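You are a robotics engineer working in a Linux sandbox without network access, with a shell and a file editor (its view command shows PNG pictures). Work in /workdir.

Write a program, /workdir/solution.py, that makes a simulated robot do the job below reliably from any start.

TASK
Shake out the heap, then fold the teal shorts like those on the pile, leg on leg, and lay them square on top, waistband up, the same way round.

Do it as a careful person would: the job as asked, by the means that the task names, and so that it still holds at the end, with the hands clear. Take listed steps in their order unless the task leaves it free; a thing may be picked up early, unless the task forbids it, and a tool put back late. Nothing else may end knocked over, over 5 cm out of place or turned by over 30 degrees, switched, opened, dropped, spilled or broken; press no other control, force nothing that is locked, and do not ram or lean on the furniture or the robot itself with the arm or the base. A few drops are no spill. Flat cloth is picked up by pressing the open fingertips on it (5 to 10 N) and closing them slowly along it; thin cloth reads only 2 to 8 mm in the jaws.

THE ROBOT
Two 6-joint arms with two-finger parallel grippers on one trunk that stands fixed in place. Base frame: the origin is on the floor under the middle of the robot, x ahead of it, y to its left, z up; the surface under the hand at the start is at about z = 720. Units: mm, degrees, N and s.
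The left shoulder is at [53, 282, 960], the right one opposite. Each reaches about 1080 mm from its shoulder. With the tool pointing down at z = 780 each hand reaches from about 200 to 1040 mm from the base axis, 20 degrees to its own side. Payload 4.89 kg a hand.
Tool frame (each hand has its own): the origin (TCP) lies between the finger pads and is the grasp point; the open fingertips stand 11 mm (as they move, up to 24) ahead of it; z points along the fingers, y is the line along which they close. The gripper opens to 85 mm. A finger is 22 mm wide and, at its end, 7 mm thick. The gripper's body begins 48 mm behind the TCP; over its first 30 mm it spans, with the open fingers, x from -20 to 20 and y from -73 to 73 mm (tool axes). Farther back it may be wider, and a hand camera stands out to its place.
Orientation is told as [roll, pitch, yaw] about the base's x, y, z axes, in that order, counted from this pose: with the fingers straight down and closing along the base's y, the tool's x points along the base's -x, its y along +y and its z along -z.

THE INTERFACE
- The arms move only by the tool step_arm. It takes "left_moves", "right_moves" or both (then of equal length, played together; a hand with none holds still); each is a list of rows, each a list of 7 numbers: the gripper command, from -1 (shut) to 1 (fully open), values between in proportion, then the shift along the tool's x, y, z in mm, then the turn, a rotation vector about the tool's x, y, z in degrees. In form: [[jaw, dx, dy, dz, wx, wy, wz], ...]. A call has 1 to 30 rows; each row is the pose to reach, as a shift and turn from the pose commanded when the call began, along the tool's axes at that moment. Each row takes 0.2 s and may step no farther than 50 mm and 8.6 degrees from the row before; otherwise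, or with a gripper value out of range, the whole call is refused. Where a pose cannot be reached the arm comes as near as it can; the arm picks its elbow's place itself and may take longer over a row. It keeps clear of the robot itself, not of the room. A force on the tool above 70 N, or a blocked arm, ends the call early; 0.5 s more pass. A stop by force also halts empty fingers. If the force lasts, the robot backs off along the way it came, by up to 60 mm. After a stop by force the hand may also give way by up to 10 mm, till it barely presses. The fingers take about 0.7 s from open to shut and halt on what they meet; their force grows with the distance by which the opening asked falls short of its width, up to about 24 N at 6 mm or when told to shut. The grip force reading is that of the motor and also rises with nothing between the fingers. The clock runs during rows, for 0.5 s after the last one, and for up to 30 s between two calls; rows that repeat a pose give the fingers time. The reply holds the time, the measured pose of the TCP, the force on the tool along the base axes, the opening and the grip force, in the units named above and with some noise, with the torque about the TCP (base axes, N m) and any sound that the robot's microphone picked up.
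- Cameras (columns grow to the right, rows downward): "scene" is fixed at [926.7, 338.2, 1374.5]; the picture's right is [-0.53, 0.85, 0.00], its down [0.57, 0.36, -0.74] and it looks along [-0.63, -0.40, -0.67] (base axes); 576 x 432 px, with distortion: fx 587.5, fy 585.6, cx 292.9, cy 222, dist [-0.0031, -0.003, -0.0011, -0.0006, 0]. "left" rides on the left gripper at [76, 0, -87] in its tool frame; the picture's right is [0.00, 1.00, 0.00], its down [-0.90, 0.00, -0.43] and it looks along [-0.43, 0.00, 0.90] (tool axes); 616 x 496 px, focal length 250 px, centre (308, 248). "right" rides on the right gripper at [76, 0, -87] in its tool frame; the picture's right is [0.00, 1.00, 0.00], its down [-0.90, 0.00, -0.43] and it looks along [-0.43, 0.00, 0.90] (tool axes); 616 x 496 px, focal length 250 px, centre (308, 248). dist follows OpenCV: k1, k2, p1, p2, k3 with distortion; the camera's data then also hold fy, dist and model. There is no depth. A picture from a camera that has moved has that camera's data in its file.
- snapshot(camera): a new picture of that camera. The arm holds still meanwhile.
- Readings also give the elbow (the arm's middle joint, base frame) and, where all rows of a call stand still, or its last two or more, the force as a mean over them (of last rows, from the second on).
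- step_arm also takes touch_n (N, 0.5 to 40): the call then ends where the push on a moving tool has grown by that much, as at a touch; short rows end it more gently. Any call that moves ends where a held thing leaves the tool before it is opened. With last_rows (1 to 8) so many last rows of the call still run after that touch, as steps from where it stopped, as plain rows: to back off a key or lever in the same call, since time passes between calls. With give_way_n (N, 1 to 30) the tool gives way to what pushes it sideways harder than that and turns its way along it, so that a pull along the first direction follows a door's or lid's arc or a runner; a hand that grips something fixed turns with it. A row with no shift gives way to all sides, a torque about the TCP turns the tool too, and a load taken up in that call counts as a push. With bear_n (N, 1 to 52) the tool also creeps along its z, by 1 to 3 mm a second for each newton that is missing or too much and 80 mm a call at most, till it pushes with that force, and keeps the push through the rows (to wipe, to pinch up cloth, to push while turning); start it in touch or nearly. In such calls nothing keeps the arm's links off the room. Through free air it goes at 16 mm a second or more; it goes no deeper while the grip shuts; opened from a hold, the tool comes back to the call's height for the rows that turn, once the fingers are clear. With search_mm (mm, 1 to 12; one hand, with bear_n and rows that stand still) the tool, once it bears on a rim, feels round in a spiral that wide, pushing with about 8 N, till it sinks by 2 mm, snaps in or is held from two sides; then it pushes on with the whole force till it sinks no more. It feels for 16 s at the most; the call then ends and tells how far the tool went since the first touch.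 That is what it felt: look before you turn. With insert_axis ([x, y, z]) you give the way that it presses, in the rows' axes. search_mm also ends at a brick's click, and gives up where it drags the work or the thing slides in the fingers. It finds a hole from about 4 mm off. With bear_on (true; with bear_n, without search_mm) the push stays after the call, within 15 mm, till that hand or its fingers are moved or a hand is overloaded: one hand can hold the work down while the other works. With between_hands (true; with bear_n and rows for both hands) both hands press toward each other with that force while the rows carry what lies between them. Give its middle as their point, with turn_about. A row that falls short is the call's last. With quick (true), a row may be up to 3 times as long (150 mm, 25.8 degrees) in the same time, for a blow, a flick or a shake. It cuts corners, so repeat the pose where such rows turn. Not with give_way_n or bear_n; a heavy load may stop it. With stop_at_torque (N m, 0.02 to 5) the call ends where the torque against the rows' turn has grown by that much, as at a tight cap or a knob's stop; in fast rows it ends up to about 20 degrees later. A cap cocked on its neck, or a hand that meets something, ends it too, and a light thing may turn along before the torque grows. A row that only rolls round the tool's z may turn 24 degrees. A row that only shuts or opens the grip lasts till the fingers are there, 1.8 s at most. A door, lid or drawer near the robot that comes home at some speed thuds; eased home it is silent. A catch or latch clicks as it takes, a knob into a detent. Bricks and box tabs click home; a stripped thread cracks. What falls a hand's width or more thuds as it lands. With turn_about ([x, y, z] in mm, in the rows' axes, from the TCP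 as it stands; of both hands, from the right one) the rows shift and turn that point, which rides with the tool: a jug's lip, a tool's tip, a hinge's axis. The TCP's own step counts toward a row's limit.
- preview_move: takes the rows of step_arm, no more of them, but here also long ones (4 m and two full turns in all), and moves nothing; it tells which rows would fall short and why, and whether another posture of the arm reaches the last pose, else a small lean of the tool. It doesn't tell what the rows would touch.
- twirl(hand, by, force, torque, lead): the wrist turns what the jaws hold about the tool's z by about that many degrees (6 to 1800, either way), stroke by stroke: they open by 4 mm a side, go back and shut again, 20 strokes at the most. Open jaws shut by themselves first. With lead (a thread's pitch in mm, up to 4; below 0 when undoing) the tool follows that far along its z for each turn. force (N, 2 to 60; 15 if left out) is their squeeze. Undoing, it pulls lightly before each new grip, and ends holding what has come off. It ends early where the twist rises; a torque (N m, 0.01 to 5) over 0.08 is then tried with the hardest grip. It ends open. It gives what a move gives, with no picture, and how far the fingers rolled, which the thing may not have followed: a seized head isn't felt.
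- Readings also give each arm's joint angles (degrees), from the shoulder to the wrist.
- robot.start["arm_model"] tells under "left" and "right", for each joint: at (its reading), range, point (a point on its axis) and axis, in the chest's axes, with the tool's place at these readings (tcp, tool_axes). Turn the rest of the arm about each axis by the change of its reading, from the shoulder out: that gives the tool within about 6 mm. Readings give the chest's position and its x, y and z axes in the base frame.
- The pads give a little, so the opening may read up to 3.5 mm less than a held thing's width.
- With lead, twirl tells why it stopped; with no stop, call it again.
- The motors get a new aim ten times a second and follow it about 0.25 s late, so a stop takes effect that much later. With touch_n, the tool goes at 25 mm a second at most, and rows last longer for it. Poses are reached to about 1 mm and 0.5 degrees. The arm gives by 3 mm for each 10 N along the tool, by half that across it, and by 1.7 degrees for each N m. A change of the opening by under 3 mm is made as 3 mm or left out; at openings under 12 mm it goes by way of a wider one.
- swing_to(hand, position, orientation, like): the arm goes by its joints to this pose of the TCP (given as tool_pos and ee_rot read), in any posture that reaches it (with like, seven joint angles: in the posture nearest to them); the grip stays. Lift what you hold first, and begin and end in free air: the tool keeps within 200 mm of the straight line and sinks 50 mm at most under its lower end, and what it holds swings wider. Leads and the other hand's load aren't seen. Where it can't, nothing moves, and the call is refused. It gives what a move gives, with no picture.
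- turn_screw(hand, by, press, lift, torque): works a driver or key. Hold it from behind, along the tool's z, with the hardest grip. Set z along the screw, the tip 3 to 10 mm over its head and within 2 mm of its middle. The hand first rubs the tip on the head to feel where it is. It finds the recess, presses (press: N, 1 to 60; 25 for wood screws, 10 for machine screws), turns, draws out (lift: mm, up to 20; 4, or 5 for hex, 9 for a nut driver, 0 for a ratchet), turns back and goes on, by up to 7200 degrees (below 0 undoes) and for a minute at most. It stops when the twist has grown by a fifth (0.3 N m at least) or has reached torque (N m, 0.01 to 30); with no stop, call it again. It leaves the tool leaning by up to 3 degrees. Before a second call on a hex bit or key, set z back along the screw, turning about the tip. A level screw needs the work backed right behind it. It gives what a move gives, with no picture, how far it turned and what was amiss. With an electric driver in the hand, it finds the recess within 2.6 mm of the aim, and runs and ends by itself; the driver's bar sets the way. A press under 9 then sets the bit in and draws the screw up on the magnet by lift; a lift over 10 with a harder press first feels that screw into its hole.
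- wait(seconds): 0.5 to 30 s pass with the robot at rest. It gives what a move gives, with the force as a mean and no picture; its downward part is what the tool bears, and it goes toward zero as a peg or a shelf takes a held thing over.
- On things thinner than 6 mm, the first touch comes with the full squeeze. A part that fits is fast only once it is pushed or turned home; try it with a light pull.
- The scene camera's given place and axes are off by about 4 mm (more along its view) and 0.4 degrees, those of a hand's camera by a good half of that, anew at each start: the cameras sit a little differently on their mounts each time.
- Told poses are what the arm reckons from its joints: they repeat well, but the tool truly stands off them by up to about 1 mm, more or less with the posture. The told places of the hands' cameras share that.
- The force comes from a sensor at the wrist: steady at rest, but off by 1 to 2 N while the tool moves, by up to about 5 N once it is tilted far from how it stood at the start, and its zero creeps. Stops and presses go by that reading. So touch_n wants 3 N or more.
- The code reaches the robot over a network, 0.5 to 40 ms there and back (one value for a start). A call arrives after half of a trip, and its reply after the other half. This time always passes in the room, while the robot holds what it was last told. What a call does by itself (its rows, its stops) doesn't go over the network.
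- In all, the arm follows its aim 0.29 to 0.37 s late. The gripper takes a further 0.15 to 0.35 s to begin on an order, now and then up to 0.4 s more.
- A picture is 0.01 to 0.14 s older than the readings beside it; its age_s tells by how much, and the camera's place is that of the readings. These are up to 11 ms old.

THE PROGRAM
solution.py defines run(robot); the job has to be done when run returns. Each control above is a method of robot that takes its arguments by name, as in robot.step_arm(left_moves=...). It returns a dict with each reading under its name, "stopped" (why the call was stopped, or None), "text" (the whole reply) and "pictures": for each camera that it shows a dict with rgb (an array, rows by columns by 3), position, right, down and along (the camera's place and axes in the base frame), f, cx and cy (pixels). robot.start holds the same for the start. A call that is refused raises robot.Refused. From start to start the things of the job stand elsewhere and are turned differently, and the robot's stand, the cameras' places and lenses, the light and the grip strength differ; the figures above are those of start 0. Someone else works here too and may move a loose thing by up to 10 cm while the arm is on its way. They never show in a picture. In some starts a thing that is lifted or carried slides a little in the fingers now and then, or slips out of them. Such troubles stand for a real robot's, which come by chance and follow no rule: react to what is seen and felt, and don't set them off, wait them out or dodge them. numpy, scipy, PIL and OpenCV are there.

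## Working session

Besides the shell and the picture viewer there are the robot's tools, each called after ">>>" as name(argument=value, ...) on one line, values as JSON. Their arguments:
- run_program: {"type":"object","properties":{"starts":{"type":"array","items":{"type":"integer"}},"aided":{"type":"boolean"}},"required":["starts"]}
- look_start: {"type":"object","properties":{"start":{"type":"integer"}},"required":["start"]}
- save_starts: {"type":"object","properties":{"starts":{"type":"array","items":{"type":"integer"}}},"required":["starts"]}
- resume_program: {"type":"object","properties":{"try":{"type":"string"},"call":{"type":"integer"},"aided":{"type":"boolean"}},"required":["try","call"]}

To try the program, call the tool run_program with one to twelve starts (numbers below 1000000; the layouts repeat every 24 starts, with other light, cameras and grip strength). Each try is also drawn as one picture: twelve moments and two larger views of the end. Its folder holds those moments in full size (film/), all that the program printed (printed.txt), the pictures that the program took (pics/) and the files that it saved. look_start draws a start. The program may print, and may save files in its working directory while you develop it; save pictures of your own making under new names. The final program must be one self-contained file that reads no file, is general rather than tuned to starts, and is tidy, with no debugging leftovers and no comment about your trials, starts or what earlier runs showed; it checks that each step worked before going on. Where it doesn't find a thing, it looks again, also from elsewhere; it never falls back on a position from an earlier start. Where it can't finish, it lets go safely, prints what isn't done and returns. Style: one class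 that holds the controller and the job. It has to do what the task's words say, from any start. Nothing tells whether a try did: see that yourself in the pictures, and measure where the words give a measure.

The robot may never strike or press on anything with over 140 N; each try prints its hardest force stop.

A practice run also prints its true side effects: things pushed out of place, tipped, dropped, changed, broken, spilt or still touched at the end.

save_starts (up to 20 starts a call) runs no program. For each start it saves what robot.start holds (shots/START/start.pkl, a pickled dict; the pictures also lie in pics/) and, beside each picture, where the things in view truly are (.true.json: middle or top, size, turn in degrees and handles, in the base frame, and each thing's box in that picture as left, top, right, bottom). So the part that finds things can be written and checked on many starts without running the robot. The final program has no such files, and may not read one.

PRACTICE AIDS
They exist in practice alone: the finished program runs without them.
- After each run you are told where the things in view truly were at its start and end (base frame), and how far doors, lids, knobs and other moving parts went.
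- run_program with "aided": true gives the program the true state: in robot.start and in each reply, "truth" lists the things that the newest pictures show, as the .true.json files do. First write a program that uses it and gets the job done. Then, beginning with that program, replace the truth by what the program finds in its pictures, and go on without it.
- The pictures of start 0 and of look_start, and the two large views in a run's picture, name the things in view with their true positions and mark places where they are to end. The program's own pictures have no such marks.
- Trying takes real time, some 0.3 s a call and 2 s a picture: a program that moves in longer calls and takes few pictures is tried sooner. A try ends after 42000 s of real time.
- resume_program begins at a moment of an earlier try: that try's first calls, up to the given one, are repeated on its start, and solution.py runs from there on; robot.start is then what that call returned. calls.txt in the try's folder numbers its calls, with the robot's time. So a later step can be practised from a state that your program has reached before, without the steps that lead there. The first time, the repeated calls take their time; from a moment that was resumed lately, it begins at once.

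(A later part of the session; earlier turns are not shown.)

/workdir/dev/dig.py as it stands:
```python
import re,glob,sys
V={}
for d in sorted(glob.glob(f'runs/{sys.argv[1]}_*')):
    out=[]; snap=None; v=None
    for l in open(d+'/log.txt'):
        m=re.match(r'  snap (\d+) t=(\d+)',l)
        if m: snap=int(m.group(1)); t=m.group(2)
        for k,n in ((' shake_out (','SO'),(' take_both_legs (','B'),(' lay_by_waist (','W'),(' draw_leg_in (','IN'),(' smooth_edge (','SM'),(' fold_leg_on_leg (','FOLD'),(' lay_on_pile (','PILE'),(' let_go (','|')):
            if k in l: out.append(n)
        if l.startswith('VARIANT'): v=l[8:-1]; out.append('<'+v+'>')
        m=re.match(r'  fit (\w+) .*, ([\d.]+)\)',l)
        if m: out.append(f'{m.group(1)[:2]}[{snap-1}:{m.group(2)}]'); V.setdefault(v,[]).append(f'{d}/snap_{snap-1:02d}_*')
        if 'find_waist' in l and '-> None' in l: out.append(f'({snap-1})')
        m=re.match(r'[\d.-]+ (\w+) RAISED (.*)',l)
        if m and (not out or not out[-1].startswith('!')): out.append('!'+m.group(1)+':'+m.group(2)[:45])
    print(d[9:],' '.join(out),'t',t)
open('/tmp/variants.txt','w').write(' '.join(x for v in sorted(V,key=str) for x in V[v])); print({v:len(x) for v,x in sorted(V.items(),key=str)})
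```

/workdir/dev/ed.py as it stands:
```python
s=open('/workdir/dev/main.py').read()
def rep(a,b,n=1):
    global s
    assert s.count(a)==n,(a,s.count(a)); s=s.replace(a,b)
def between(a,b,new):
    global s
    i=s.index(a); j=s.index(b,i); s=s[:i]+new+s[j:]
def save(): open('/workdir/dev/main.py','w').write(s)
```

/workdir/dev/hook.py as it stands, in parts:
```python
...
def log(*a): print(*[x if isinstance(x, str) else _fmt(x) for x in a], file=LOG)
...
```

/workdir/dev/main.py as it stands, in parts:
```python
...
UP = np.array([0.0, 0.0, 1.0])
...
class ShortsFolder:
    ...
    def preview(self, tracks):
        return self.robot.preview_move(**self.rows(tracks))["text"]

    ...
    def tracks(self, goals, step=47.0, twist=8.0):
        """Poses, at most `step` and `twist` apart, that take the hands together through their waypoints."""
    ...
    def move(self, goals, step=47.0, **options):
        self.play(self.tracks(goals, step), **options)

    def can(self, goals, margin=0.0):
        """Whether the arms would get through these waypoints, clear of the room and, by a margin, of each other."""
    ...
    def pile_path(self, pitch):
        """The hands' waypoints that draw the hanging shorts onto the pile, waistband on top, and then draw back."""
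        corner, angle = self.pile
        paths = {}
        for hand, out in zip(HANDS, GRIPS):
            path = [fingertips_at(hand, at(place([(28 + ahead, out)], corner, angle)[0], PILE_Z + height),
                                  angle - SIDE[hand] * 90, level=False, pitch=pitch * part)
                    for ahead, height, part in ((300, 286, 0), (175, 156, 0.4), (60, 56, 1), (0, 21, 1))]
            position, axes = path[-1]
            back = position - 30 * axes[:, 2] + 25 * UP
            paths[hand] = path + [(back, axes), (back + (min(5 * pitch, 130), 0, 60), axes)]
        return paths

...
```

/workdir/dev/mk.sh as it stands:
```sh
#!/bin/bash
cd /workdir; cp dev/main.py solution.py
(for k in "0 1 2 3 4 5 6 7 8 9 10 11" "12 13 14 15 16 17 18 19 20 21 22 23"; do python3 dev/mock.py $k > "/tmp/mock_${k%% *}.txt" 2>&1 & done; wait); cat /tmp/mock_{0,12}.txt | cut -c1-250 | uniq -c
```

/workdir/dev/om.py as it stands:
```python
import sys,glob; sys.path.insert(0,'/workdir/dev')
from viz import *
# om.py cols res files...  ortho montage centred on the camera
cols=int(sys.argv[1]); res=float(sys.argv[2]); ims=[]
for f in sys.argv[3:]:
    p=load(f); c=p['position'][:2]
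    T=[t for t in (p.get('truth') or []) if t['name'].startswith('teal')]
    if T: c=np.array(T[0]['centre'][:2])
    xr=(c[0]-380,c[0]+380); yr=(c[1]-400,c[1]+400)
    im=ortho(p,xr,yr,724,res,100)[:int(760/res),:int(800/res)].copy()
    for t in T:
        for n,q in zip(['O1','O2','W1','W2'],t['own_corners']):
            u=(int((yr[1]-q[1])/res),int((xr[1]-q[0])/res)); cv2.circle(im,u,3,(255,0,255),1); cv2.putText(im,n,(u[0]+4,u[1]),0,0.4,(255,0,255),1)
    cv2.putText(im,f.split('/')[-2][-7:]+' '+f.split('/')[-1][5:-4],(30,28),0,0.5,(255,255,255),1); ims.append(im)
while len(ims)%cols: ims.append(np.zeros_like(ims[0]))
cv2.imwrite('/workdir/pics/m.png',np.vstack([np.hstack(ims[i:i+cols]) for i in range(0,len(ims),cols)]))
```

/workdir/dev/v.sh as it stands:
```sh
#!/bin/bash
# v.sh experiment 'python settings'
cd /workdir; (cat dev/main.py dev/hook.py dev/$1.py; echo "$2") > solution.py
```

```bash
cd /workdir && cat > /tmp/e4.py <<'EOF'
exec(open('/workdir/dev/ed.py').read())
rep('''            back = position - 30 * axes[:, 2] + 25 * UP
            paths[hand] = path + [(back, axes), (back + (min(5 * pitch, 130), 0, 60), axes)]
''','''            aside = np.array([0, 0.6 * pitch if hand == "left" else 0, 0])
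            back = position - 30 * axes[:, 2] + 25 * UP + aside
            paths[hand] = path + [(back, axes), (back + (min(5 * pitch, 130), 0, 60) + 2 * aside, axes)]
''')
save()
EOF
python3 /tmp/e4.py; cat >> dev/x6.py <<'EOF'
def prev4(job):
    job.near, job.far, job.left_edge = 160, 1300, 1000; job.robot.quiet = 1; job.bench = np.array([820., 78])
    job.move({'left': ((600, 100, 1100), 0.), 'right': ((600, -150, 1100), 0.)})
    for corner, a in [((174, -288), 1), ((170, -340), 1), ((165, -230), 1), ((170, -380), -5), ((200, -250), -3), ((233, -286), 1), ((230, -380), 0), ((200, -480), 10), ((297, -577), 14), ((220, -600), 14), ((297, -670), 14), ((170, -120), 5), ((400, -640), 14)]:
        job.pile = (np.array(corner, float), a); out = []
        job.move({h: p[0] for h, p in job.pile_path(0).items()})
        for pitch in (0, 15, 25, 35, 45, 55, 65):
            P = job.pile_path(pitch); a = job.can(P); b = a and job.can(P, 8); out.append(f'{pitch}:{int(a)}{int(b)}')
            if b: break
        log(job.pile, *out, '' if a else job.preview(job.tracks(job.pile_path(55))).replace('\n', ' | '))
EOF
dev/v.sh x6 "dev_job=prev4"
```

```text
(no output)
```

>>> run_program(starts=[22], aided=true)

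```text
start 22: the program ran to its end; ended at 21 s after 145 calls; force stops 0; side effects: none; picture: runs/050_start22/film.png
truly, at the start (base frame, mm): teal shorts middle [784.0, 21.0, 752.0], its own corners (two of the hem, then the upper outer ends) [[802.0, 67.0, 721.0], [691.0, 77.0, 721.0], [655.0, -32.0, 725.0], [786.0, -79.0, 723.0]], the middle of its top edge [702.0, 10.0, 721.0], 18% lying open; folded grey shorts middle [660.0, -373.0, 744.0], turned -87.0 degrees; folded blue shorts middle [650.0, -377.0, 728.0], turned -88.0 degrees
truly, at the end (base frame, mm): teal shorts middle [784.0, 21.0, 752.0], its own corners (two of the hem, then the upper outer ends) [[802.0, 67.0, 721.0], [691.0, 77.0, 721.0], [655.0, -32.0, 725.0], [786.0, -79.0, 723.0]], the middle of its top edge [702.0, 10.0, 721.0], 18% lying open; folded grey shorts middle [660.0, -373.0, 744.0], turned -87.0 degrees; folded blue shorts middle [650.0, -377.0, 728.0], turned -88.0 degrees
EXC an arm fell short of its goal
```

```bash
cd /workdir && cat runs/050_start22/log.txt | cut -c1-500; grep -h "truly, at the end" runs/0[34]*/printed.txt 2>/dev/null | head -2; for d in runs/040_* runs/045_*; do echo $d $(grep -h STATE $d/log.txt | grep -o "'pile'.*)," ) $(grep -o "PILE.*" $d/log.txt | tail -1); done
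```

```text
([174, -288], 1) 0:00 15:00 25:00 35:00 45:00 55:11 
([170, -340], 1) 0:00 15:00 25:00 35:00 45:00 55:11 
([165, -230], 1) 0:00 15:00 25:00 35:10 45:11 
([170, -380], -5) 0:00 15:00 25:00 35:10 45:00 55:00 65:11 
([200, -250], -3) 0:00 15:00 25:00 35:11 
([233, -286], 1) 0:00 15:00 25:11 
([230, -380], 0) 0:10 15:00 25:00 35:11 
([200, -480], 10) 0:00 15:00 25:00 35:11 
([297, -577], 14) 0:00 15:10 25:11 
([220, -600], 14) 0:00 15:00 25:00 35:10 45:11 
  !!  None left hand out of reach, approached as far as the arm can: row 1 (row 1: joint 3 at its end (1 is at the shoulder); short by 4.0 mm and 0.0 degrees)
Traceback (most recent call last):
  File "solution.py", line 1062, in run
    try: dev_job(job)
         ~~~~~~~^^^^^
  File "solution.py", line 1116, in prev4
    job.move({h: p[0] for h, p in job.pile_path(0).items()})
    ~~~~~~~~^^^^^^^^^^^^^^^^^^^^^^^^^^^^^^^^^^^^^^^^^^^^^^^^
  File "solution.py", line 325, in move
    self.play(self.tracks(goals, step), **options)
    ~~~~~~~~~^^^^^^^^^^^^^^^^^^^^^^^^^^^^^^^^^^^^^
  File "solution.py", line 288, in play
    raise RuntimeError("an arm fell short of its goal")
RuntimeError: an arm fell short of its goal

runs/040_start49 'pile': ([485.1, -243.2], -9.0), PILE', job.pile] if name == 'measure_result' else []), *(['w', [job.reading[h + '_width'] for h in HANDS]] if name in ('shake', 'catch_lowest_corner', 'pick_up') else []))
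runs/040_start51 'pile': ([261.8, -40.3], 4.0), PILE', job.pile] if name == 'measure_result' else []), *(['w', [job.reading[h + '_width'] for h in HANDS]] if name in ('shake', 'catch_lowest_corner', 'pick_up') else []))
runs/040_start52 'pile': ([179.3, -281.8], 0.0), PILE', job.pile] if name == 'measure_result' else []), *(['w', [job.reading[h + '_width'] for h in HANDS]] if name in ('shake', 'catch_lowest_corner', 'pick_up') else []))
runs/040_start55 'pile': ([232.9, -286.5], 1.0), PILE ([233, -286], 1.00)
runs/040_start56 'pile': ([236.0, -249.1], -1.0), PILE', job.pile] if name == 'measure_result' else []), *(['w', [job.reading[h + '_width'] for h in HANDS]] if name in ('shake', 'catch_lowest_corner', 'pick_up') else []))
runs/040_start58 'pile': ([205.7, -144.9], 13.0), PILE ([204, -143], 13)
runs/040_start60 'pile': ([297.0, -576.8], 14.0), PILE', job.pile] if name == 'measure_result' else []), *(['w', [job.reading[h + '_width'] for h in HANDS]] if name in ('shake', 'catch_lowest_corner', 'pick_up') else []))
runs/040_start61 'pile': ([365.0, -313.7], -11.0), PILE ([365, -316], -11)
runs/040_start66 'pile': ([424.4, 87.0], -2.0), PILE', job.pile] if name == 'measure_result' else []), *(['w', [job.reading[h + '_width'] for h in HANDS]] if name in ('shake', 'catch_lowest_corner', 'pick_up') else []))
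runs/040_start67 'pile': ([187.2, -174.6], 7.0), PILE ([187, -172], 6.00)
runs/040_start70 'pile': ([515.1, -230.6], 2.0), PILE', job.pile] if name == 'measure_result' else []), *(['w', [job.reading[h + '_width'] for h in HANDS]] if name in ('shake', 'catch_lowest_corner', 'pick_up') else []))
runs/040_start71 'pile': ([241.4, -144.6], -4.0), PILE ([236, -161], -2.00)
runs/045_start72 'pile': ([252.4, -139.1], 15.0), PILE', job.pile] if name == 'lies_neatly' else []), *(['w', [job.reading[h + '_width'] for h in HANDS]] if name in ('shake', 'catch_lowest_corner', 'pick_up') else []))
runs/045_start73 'pile': ([487.5, -243.6], -9.0), PILE ([489, -244], -9.00)
runs/045_start75 'pile': ([263.5, -45.0], 4.0), PILE', job.pile] if name == 'lies_neatly' else []), *(['w', [job.reading[h + '_width'] for h in HANDS]] if name in ('shake', 'catch_lowest_corner', 'pick_up') else []))
runs/045_start76 'pile': ([179.0, -284.9], 0.0), PILE ([177, -287], 0.00)
runs/045_start79 'pile': ([232.6, -287.3], 1.0), PILE', job.pile] if name == 'lies_neatly' else []), *(['w', [job.reading[h + '_width'] for h in HANDS]] if name in ('shake', 'catch_lowest_corner', 'pick_up') else []))
runs/045_start82 'pile': ([204.1, -142.3], 13.0), PILE', job.pile] if name == 'lies_neatly' else []), *(['w', [job.reading[h + '_width'] for h in HANDS]] if name in ('shake', 'catch_lowest_corner', 'pick_up') else []))
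runs/045_start84 'pile': ([290.2, -581.6], 14.0), PILE ([290, -582], 14)
runs/045_start85 'pile': ([361.6, -315.2], -11.0), PILE ([362, -315], -11)
runs/045_start90 'pile': ([424.8, 90.3], -2.0), PILE', job.pile] if name == 'lies_neatly' else []), *(['w', [job.reading[h + '_width'] for h in HANDS]] if name in ('shake', 'catch_lowest_corner', 'pick_up') else []))
runs/045_start92 'pile': ([226.5, -136.6], -7.0), PILE', job.pile] if name == 'lies_neatly' else []), *(['w', [job.reading[h + '_width'] for h in HANDS]] if name in ('shake', 'catch_lowest_corner', 'pick_up') else []))
runs/045_start93 'pile': ([302.1, -180.9], 14.0), PILE ([302, -181], 14)
runs/045_start94 'pile': ([511.9, -227.6], 3.0), PILE', job.pile] if name == 'lies_neatly' else []), *(['w', [job.reading[h + '_width'] for h in HANDS]] if name in ('shake', 'catch_lowest_corner', 'pick_up') else []))
```

```bash
cd /workdir && cat >> dev/x6.py <<'EOF'
def prev5(job):
    job.near, job.far, job.left_edge = 160, 1300, 1000; job.robot.quiet = 1; job.bench = np.array([820., 78])
    job.move({'left': ((600, 100, 1100), 0.), 'right': ((600, -150, 1100), 0.)})
    for corner, a in [((174, -288), 1), ((179, -285), 0)]:
        job.pile = (np.array(corner, float), a); out = []
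        job.move({h: p[0] for h, p in job.pile_path(0).items()})
        for pitch in (35, 40, 45):
            P = job.pile_path(pitch); L = {h: p[:-2] for h, p in P.items()}
            log(job.pile, pitch, job.can(L), job.can(L, 8), job.preview(job.tracks(P)).replace('\n', ' | '))
            for aside, up, rup in product((0, 30, 60), (0, 25), (25,)):
                Q = {}
                for h, p in L.items():
                    pos, ax = p[-1]; s = np.array([0, aside if h == 'left' else 0, 0]); b = pos - 30 * ax[:, 2] + (up if h == 'left' else rup) * UP + s
                    Q[h] = p + [(b, ax), (b + (130, 0, 60) + 2 * s, ax)]
                log('   ', aside, up, job.can(Q), job.can({h: p[:-1] for h, p in Q.items()}))
EOF
dev/v.sh x6 "dev_job=prev5"
```

```text
(no output)
```

>>> run_program(starts=[22], aided=true)

```text
start 22: the program ran to its end; ended at 8 s after 114 calls; force stops 0; side effects: none; picture: runs/051_start22/film.png
truly, at the start (base frame, mm): teal shorts middle [784.0, 21.0, 752.0], its own corners (two of the hem, then the upper outer ends) [[802.0, 67.0, 721.0], [691.0, 77.0, 721.0], [655.0, -32.0, 725.0], [786.0, -79.0, 723.0]], the middle of its top edge [702.0, 10.0, 721.0], 18% lying open; folded grey shorts middle [660.0, -373.0, 744.0], turned -87.0 degrees; folded blue shorts middle [650.0, -377.0, 728.0], turned -88.0 degrees
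truly, at the end (base frame, mm): teal shorts middle [784.0, 21.0, 752.0], its own corners (two of the hem, then the upper outer ends) [[802.0, 67.0, 721.0], [691.0, 77.0, 721.0], [655.0, -32.0, 725.0], [786.0, -79.0, 723.0]], the middle of its top edge [702.0, 10.0, 721.0], 18% lying open; folded grey shorts middle [660.0, -373.0, 744.0], turned -87.0 degrees; folded blue shorts middle [650.0, -377.0, 728.0], turned -88.0 degrees
```

```bash
cd /workdir && cat runs/051_start22/log.txt | cut -c1-420
```

```text
([174, -288], 1) 35 False False left hand would fall short: row 11 (row 11: the arm would meet the other arm; short by 13.0 mm and 0.0 degrees; another posture of the arm reaches the last pose) | right hand would fall short: row 11 (row 11: the arm would meet the other arm; short by 13.0 mm and 0.0 degrees; another posture of the arm reaches the last pose)
    0 0 False False
    0 25 False False
    30 0 False False
    30 25 False False
    60 0 False False
    60 25 False False
([174, -288], 1) 40 True False left hand would fall short: row 12, 13, 14 (row 12: the arm would meet the other arm; short by 25.0 mm and 0.0 degrees; another posture of the arm reaches the last pose)
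    0 0 False False
    0 25 False False
    30 0 True True
    30 25 False False
    60 0 True True
    60 25 False False
([174, -288], 1) 45 True True left hand would fall short: row 13 (row 13: the arm would meet the other arm; short by 25.0 mm and 0.0 degrees; another posture of the arm reaches the last pose)
    0 0 True True
    0 25 False False
    30 0 True True
    30 25 False False
    60 0 True True
    60 25 True True
([179, -285], 0) 35 False False left hand would fall short: row 11, 12 (row 11: the arm would meet the other arm; short by 16.0 mm and 0.0 degrees; another posture of the arm reaches the last pose) | right hand would fall short: row 11, 12 (row 11: the arm would meet the other arm; short by 12.0 mm and 0.0 degrees; another posture of the arm reaches the last pose)
    0 0 False False
    0 25 False False
    30 0 False False
    30 25 False False
    60 0 False False
    60 25 False False
([179, -285], 0) 40 True False left hand would fall short: row 12, 13 (row 12: the arm would meet the other arm; short by 14.0 mm and 0.0 degrees; another posture of the arm reaches the last pose)
    0 0 True True
    0 25 False False
    30 0 True True
    30 25 False False
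    60 0 True True
    60 25 False False
([179, -285], 0) 45 True True every row is in reach
    0 0 True True
    0 25 True True
    30 0 True True
    30 25 True True
    60 0 True True
    60 25 True True
```

```bash
cd /workdir && cat > /tmp/e5.py <<'EOF'
exec(open('/workdir/dev/ed.py').read())
rep('''            aside = np.array([0, 0.6 * pitch if hand == "left" else 0, 0])
            back = position - 30 * axes[:, 2] + 25 * UP + aside
            paths[hand] = path + [(back, axes), (back + (min(5 * pitch, 130), 0, 60) + 2 * aside, axes)]
''','''            aside = min(pitch, 45) if hand == "left" else 0
            back = position - 30 * axes[:, 2] + (0, aside, 25 - aside / 2)
            paths[hand] = path + [(back, axes), (back + (min(5 * pitch, 130), 2 * aside, 60), axes)]
''')
save()
EOF
python3 /tmp/e5.py; dev/mk.sh | grep -v "Done" | awk '{print $2,$3}' | tr '\n' ' '; cat dev/main.py dev/hook.py > solution.py
```

```text
0 done 1 done 2 done 3 done 4 done 5 done 6 done 7 done 8 done 9 done 10 done 11 done 12 done 13 done 14 done 15 done 16 done 17 done 18 done 19 done 20 done 21 done 22 done 23 done 
```

>>> run_program(starts=[96,99,114,106,118,100,116,115,98,101], aided=true)

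```text
start 96: the program ran to its end; ended at 421 s after 369 calls; force stops 0; side effects: none; picture: runs/052_start96/film.png
truly, at the start (base frame, mm): teal shorts middle [591.0, 151.0, 752.0], its own corners (two of the hem, then the upper outer ends) [[581.0, 199.0, 721.0], [483.0, 148.0, 721.0], [512.0, 36.0, 725.0], [648.0, 69.0, 723.0]], the middle of its top edge [529.0, 97.0, 721.0], 18% lying open; folded grey shorts middle [417.0, -249.0, 744.0], turned -74.0 degrees; folded blue shorts middle [405.0, -245.0, 728.0], turned -75.0 degrees
truly, at the end (base frame, mm): teal shorts middle [650.0, 144.0, 725.0], its own corners (two of the hem, then the upper outer ends) [[402.0, -97.0, 763.0], [419.0, 417.0, 729.0], [877.0, 325.0, 732.0], [865.0, -43.0, 729.0]], the middle of its top edge [885.0, 132.0, 722.0], 90% lying open
Trying again: a corner of the shorts is out of reach
Trying again: a corner of the shorts is out of reach
Trying again: a corner of the shorts is out of reach
EXC time cap

start 99: the program ran to its end; ended at 422 s after 319 calls; force stops 0; side effects: wj shorts is still touched; picture: runs/052_start99/film.png
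truly, at the start (base frame, mm): teal shorts middle [543.0, 215.0, 752.0], its own corners (two of the hem, then the upper outer ends) [[573.0, 254.0, 721.0], [469.0, 294.0, 721.0], [405.0, 197.0, 725.0], [520.0, 118.0, 723.0]], the middle of its top edge [462.0, 226.0, 721.0], 18% lying open; folded grey shorts middle [409.0, -184.0, 744.0], turned -85.0 degrees; folded blue shorts middle [400.0, -186.0, 728.0], turned -86.0 degrees
truly, at the end (base frame, mm): teal shorts middle [586.0, 186.0, 1149.0], its own corners (two of the hem, then the upper outer ends) [[580.0, 457.0, 937.0], [505.0, -15.0, 893.0], [600.0, -31.0, 1337.0], [609.0, 333.0, 1319.0]], the middle of its top edge [629.0, 158.0, 1331.0], 15% lying open
EXC time cap

start 114: the program ran to its end; ended at 195 s after 195 calls; force stops 1, the hardest at 76 N; side effects: none; picture: runs/052_start114/film.png
truly, at the start (base frame, mm): teal shorts middle [680.0, 356.0, 752.0], its own corners (two of the hem, then the upper outer ends) [[692.0, 404.0, 721.0], [581.0, 400.0, 721.0], [559.0, 287.0, 725.0], [696.0, 257.0, 723.0]], the middle of its top edge [600.0, 335.0, 721.0], 18% lying open; folded grey shorts middle [554.0, -70.0, 744.0], turned -92.0 degrees; folded blue shorts middle [543.0, -74.0, 728.0], turned -93.0 degrees
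truly, at the end (base frame, mm): teal shorts middle [547.0, -48.0, 763.0], its own corners (two of the hem, then the upper outer ends) [[590.0, -195.0, 754.0], [627.0, -213.0, 756.0], [692.0, -98.0, 763.0], [676.0, -74.0, 791.0]], the middle of its top edge [687.0, 81.0, 771.0], 29% lying open; folded grey shorts middle [554.0, -70.0, 744.0], turned -92.0 degrees; folded blue shorts middle [543.0, -74.0, 728.0], turned -93.0 degrees
Trying again: stopped in row 5 (left hand): the force on the tool passed its limit at 76 N (the readings are from after the stop); the commanded pose is now the measured one
Done: the shorts lie folded on the pile.

start 106: the program ran to its end; ended at 423 s after 424 calls; force stops 0; side effects: wj shorts is still touched; picture: runs/052_start106/film.png
truly, at the start (base frame, mm): teal shorts middle [561.0, 138.0, 752.0], its own corners (two of the hem, then the upper outer ends) [[575.0, 185.0, 721.0], [463.0, 186.0, 721.0], [437.0, 73.0, 725.0], [573.0, 39.0, 723.0]], the middle of its top edge [480.0, 119.0, 721.0], 18% lying open; folded grey shorts middle [366.0, -259.0, 744.0], turned -76.0 degrees
truly, at the end (base frame, mm): teal shorts middle [585.0, -1.0, 733.0], its own corners (two of the hem, then the upper outer ends) [[337.0, -118.0, 762.0], [339.0, -92.0, 782.0], [819.0, -33.0, 736.0], [802.0, -58.0, 725.0]], the middle of its top edge [829.0, 102.0, 737.0], 45% lying open; folded grey shorts middle [366.0, -259.0, 744.0], turned -76.0 degrees; folded blue shorts middle [356.0, -256.0, 728.0], turned -77.0 degrees
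Trying again: a corner of the shorts is out of reach
Trying again: a corner of the shorts is out of reach
Trying again: a corner of the shorts is out of reach
Trying again: a corner of the shorts is out of reach
Trying again: a corner of the shorts is out of reach
EXC time cap

start 118: the program ran to its end; ended at 322 s after 293 calls; force stops 0; side effects: none; picture: runs/052_start118/film.png
truly, at the start (base frame, mm): teal shorts middle [784.0, 21.0, 752.0], its own corners (two of the hem, then the upper outer ends) [[802.0, 67.0, 721.0], [691.0, 78.0, 721.0], [655.0, -32.0, 725.0], [786.0, -79.0, 723.0]], the middle of its top edge [702.0, 10.0, 721.0], 18% lying open; folded grey shorts middle [660.0, -373.0, 744.0], turned -87.0 degrees; folded blue shorts middle [650.0, -376.0, 728.0], turned -88.0 degrees
truly, at the end (base frame, mm): teal shorts middle [637.0, -355.0, 762.0], its own corners (two of the hem, then the upper outer ends) [[739.0, -498.0, 775.0], [710.0, -517.0, 771.0], [779.0, -396.0, 782.0], [768.0, -360.0, 759.0]], the middle of its top edge [769.0, -220.0, 772.0], 30% lying open; folded grey shorts middle [660.0, -373.0, 744.0], turned -87.0 degrees; folded blue shorts middle [650.0, -376.0, 728.0], turned -88.0 degrees
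Trying again: the fingers did not catch the cloth
Done: the shorts lie folded on the pile.

start 100: the program ran to its end; ended at 424 s after 353 calls; force stops 0; side effects: wj shorts is still touched; picture: runs/052_start100/film.png
truly, at the start (base frame, mm): teal shorts middle [577.0, 3.0, 752.0], its own corners (two of the hem, then the upper outer ends) [[582.0, 53.0, 721.0], [473.0, 32.0, 721.0], [469.0, -84.0, 725.0], [608.0, -92.0, 723.0]], the middle of its top edge [502.0, -30.0, 721.0], 18% lying open; folded grey shorts middle [309.0, -433.0, 744.0], turned -89.0 degrees
truly, at the end (base frame, mm): teal shorts middle [295.0, -418.0, 764.0], its own corners (two of the hem, then the upper outer ends) [[340.0, -550.0, 755.0], [364.0, -585.0, 759.0], [436.0, -471.0, 768.0], [422.0, -465.0, 773.0]], the middle of its top edge [434.0, -297.0, 780.0], 28% lying open; folded grey shorts middle [309.0, -433.0, 744.0], turned -89.0 degrees; folded blue shorts middle [298.0, -438.0, 728.0], turned -90.0 degrees
Trying again: the shorts do not lie neatly on the pile
EXC time cap

start 116: the program ran to its end; ended at 263 s after 226 calls; force stops 0; side effects: none; picture: runs/052_start116/film.png
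truly, at the start (base frame, mm): teal shorts middle [545.0, 104.0, 752.0], its own corners (two of the hem, then the upper outer ends) [[565.0, 150.0, 721.0], [454.0, 163.0, 721.0], [415.0, 54.0, 725.0], [546.0, 5.0, 723.0]], the middle of its top edge [463.0, 95.0, 721.0], 18% lying open; folded grey shorts middle [338.0, -301.0, 744.0], turned -96.0 degrees; folded blue shorts middle [326.0, -300.0, 728.0], turned -97.0 degrees
truly, at the end (base frame, mm): teal shorts middle [319.0, -282.0, 762.0], its own corners (two of the hem, then the upper outer ends) [[382.0, -450.0, 762.0], [355.0, -444.0, 754.0], [451.0, -343.0, 790.0], [467.0, -322.0, 767.0]], the middle of its top edge [477.0, -181.0, 768.0], 30% lying open; folded grey shorts middle [338.0, -301.0, 744.0], turned -96.0 degrees; folded blue shorts middle [326.0, -300.0, 728.0], turned -97.0 degrees
Done: the shorts lie folded on the pile.

start 115: the program ran to its end; ended at 420 s after 379 calls; force stops 0; side effects: none; picture: runs/052_start115/film.png
truly, at the start (base frame, mm): teal shorts middle [577.0, 116.0, 752.0], its own corners (two of the hem, then the upper outer ends) [[568.0, 164.0, 721.0], [469.0, 113.0, 721.0], [498.0, 1.0, 725.0], [634.0, 33.0, 723.0]], the middle of its top edge [514.0, 62.0, 721.0], 18% lying open; folded grey shorts middle [335.0, -306.0, 744.0], turned -83.0 degrees; folded blue shorts middle [326.0, -306.0, 728.0], turned -84.0 degrees
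truly, at the end (base frame, mm): teal shorts middle [311.0, -294.0, 763.0], its own corners (two of the hem, then the upper outer ends) [[410.0, -451.0, 766.0], [381.0, -447.0, 757.0], [452.0, -309.0, 787.0], [463.0, -304.0, 767.0]], the middle of its top edge [442.0, -155.0, 770.0], 30% lying open; folded grey shorts middle [335.0, -306.0, 744.0], turned -83.0 degrees; folded blue shorts middle [326.0, -306.0, 728.0], turned -84.0 degrees
Trying again: the shorts do not lie neatly on the pile
Trying again: the shorts do not lie neatly on the pile
EXC time cap

start 98: the program ran to its end; ended at 281 s after 241 calls; force stops 0; side effects: none; picture: runs/052_start98/film.png
truly, at the start (base frame, mm): teal shorts middle [632.0, 52.0, 752.0], its own corners (two of the hem, then the upper outer ends) [[652.0, 97.0, 721.0], [541.0, 110.0, 721.0], [502.0, 1.0, 725.0], [633.0, -48.0, 723.0]], the middle of its top edge [550.0, 43.0, 721.0], 18% lying open; folded grey shorts middle [473.0, -381.0, 744.0], turned -81.0 degrees; folded blue shorts middle [464.0, -381.0, 728.0], turned -82.0 degrees
truly, at the end (base frame, mm): teal shorts middle [456.0, -363.0, 763.0], its own corners (two of the hem, then the upper outer ends) [[562.0, -501.0, 760.0], [533.0, -501.0, 754.0], [588.0, -381.0, 795.0], [600.0, -366.0, 757.0]], the middle of its top edge [574.0, -220.0, 772.0], 30% lying open; folded grey shorts middle [473.0, -381.0, 744.0], turned -81.0 degrees; folded blue shorts middle [464.0, -381.0, 728.0], turned -82.0 degrees
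Done: the shorts lie folded on the pile.

start 101: the program ran to its end; ended at 422 s after 389 calls; force stops 0; side effects: wj shorts is still touched; picture: runs/052_start101/film.png
truly, at the start (base frame, mm): teal shorts middle [551.0, -5.0, 752.0], its own corners (two of the hem, then the upper outer ends) [[552.0, 45.0, 721.0], [445.0, 16.0, 721.0], [448.0, -99.0, 725.0], [588.0, -98.0, 723.0]], the middle of its top edge [478.0, -43.0, 721.0], 18% lying open; folded grey shorts middle [339.0, -402.0, 744.0], turned -93.0 degrees; folded blue shorts middle [327.0, -405.0, 728.0], turned -95.0 degrees
truly, at the end (base frame, mm): teal shorts middle [547.0, 117.0, 1044.0], its own corners (two of the hem, then the upper outer ends) [[530.0, 375.0, 803.0], [491.0, -120.0, 803.0], [556.0, -71.0, 1252.0], [554.0, 283.0, 1271.0]], the middle of its top edge [591.0, 115.0, 1241.0], 12% lying open
Trying again: the fingers did not catch the cloth
Trying again: the shorts do not lie neatly on the pile
EXC time cap
```

```bash
cd /workdir && python3 dev/dig.py 052 && grep -h -A1 "edges" runs/052_*/log.txt | grep -v '^--' | paste - - ; grep '!!' runs/052_*/log.txt | grep -v "as much as was asked" | cut -c10-300; python3 dev/fin.py 4 1.0 runs/052_*
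```

```text
start100 SO SO W FL[13:93] W FL[15:83] W FL[17:78] SO W FL[22:25] FOLD HA[24:9.95] PILE FO[27:21] !pick_up:time cap t 406
start101 !pinch_tips:the fingers did not catch the cloth | SO SO W FL[16:27] FOLD HA[18:18] SM HA[20:19] PILE FO[23:24] | SO !swing_down:time cap t 403
start106 SO (8) B W FL[12:40] W FL[14:58] W FL[16:38] !pinch_tips:a corner of the shorts is out of reach | !pinch_tips:a corner of the shorts is out of reach | !pinch_tips:a corner of the shorts is out of reach | !pinch_tips:a corner of the shorts is out of reach | !pinch_tips:a corner of the shorts is out of reach | B SO W FL[33:40] !fold_leg_on_leg:time cap t 395
start114 SO W FL[10:20] FOLD HA[12:12] !lay_on_pile:stopped in row 5 (left hand): the force on th | HA[14:11] PILE FO[17:23] t 195
start115 SO W FL[10:16] FOLD HA[12:11] PILE FO[15:21] | SO W FL[23:22] FOLD HA[25:22] PILE FO[28:30] !pick_up:time cap t 412
start116 SO SO W FL[13:26] FOLD HA[15:14] SM HA[17:15] PILE FO[20:20] t 262
start118 !pinch_tips:the fingers did not catch the cloth | SO SO W FL[17:17] FOLD HA[19:14] SM HA[21:14] PILE FO[24:15] t 322
start96 SO W FL[10:75] W FL[12:65] W FL[14:64] !pinch_tips:a corner of the shorts is out of reach | !pinch_tips:a corner of the shorts is out of reach | !pinch_tips:a corner of the shorts is out of reach | SO W FL[27:63] W FL[29:46] !swing_down:time cap t 388
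start98 SO SO B W FL[15:22] FOLD HA[17:13] PILE FO[20:27] t 281
start99 SO SO W FL[13:121] W FL[15:118] W FL[17:123] SO (20) B W FL[24:53] W FL[26:44] !shake:time cap t 405
{None: 45}
  edges [-7, -11] [1, 12]	  fit FOLDED ([177, -286], -0.44, 21)
  edges [-16, -10] [-9, 27]	  fit FOLDED ([204, -243], -5.09, 24)
  edges [1, -7] [4, -3]	  fit FOLDED ([426, 79], 0.29, 23)
  edges [-15, -5] [4, 21]	  fit FOLDED ([184, -170], 4.07, 21)
  edges [-21, -1] [-3, 29]	  fit FOLDED ([174, -178], 7.42, 30)
  edges [-10, -2] [0, 7]	  fit FOLDED ([211, -143], -5.10, 20)
  edges [-13, -5] [-7, -1]	  fit FOLDED ([502, -244], 6.49, 15)
  edges [-4, -1] [2, 6]	  fit FOLDED ([315, -254], 9.90, 27)
start114/log.txt:  !! lay_on_pile stopped in row 5 (left hand): the force on the tool passed its limit at 76 N (the readings are from after the stop); the commanded pose is now the measured one
```

View /workdir/pics/m.png

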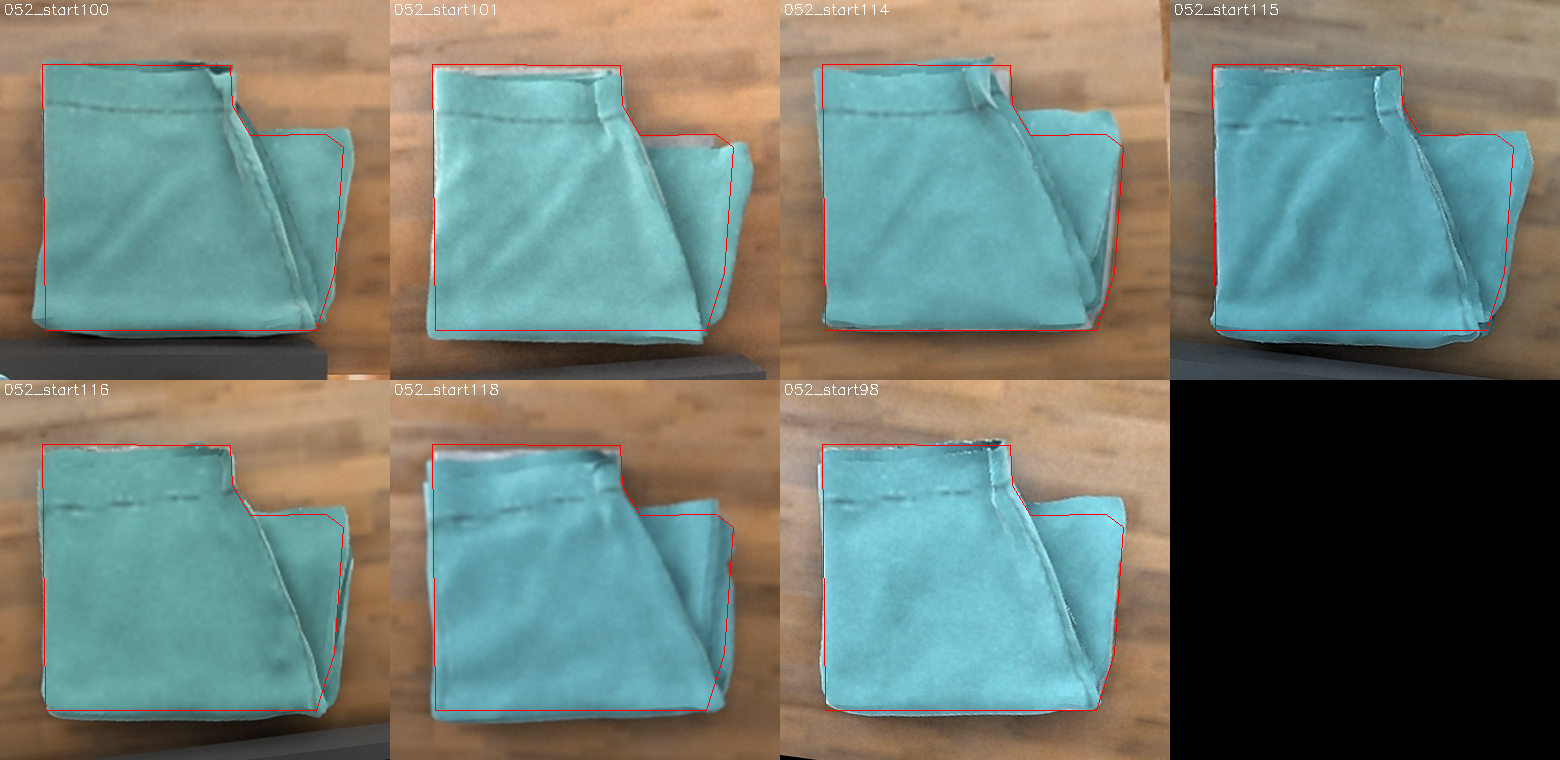

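```bash
cd /workdir && python3 dev/om.py 5 2.4 runs/052_start96/snap_{08,10,12,27,29}_*left* runs/052_start99/snap_{11,13,15,24,26}_*left*  runs/052_start106/snap_{10,12,14,16,33}_*left* runs/052_start100/snap_{11,13,15,17}_*left* runs/052_start114/snap_10*left*; grep -B8 -A3 '!! lay_on_pile stopped in row 5' runs/052_start114/log.txt | cut -c1-200
```

```text
  !! fold_leg_on_leg stopped in row 1 (right hand): the force on the tool changed by as much as was asked; the commanded pose now lies on the row's line, as far along as the tool got
  bear r [383, 475, 747] F[2, -2, 9] w3.5
  bear l [810, 375, 749] F[-1, 0, 10] w7.3
127.8-154.7 fold_leg_on_leg (<(54999, 2)>, 1.73) -> None
  snap 12 t=157.3 truth [[389, -64, 750], [390, -83, 730], [839, 26, 731], [823, 50, 751]] 0.46 782.0
  snap 13 t=157.3 truth [[389, -64, 750], [390, -83, 730], [839, 26, 731], [823, 50, 751]] 0.46 782.0
  fit HALF ([842, 204], -0.42, 12)
157.3-157.3 turned_edge (<pic>, [842, 204], -0.42) -> None
  !! lay_on_pile stopped in row 5 (left hand): the force on the tool passed its limit at 76 N (the readings are from after the stop); the commanded pose is now the measured one
157.3-159.0 lay_on_pile RAISED stopped in row 5 (left hand): the force on the tool passed its limit at 76 N (the readings are from after the stop); the commanded pose is now the measured one
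159.0-167.5 let_go () -> None
  snap 14 t=171.0 truth [[389, -64, 750], [390, -83, 730], [839, 26, 731], [823, 50, 751]] 0.46 782.0
```

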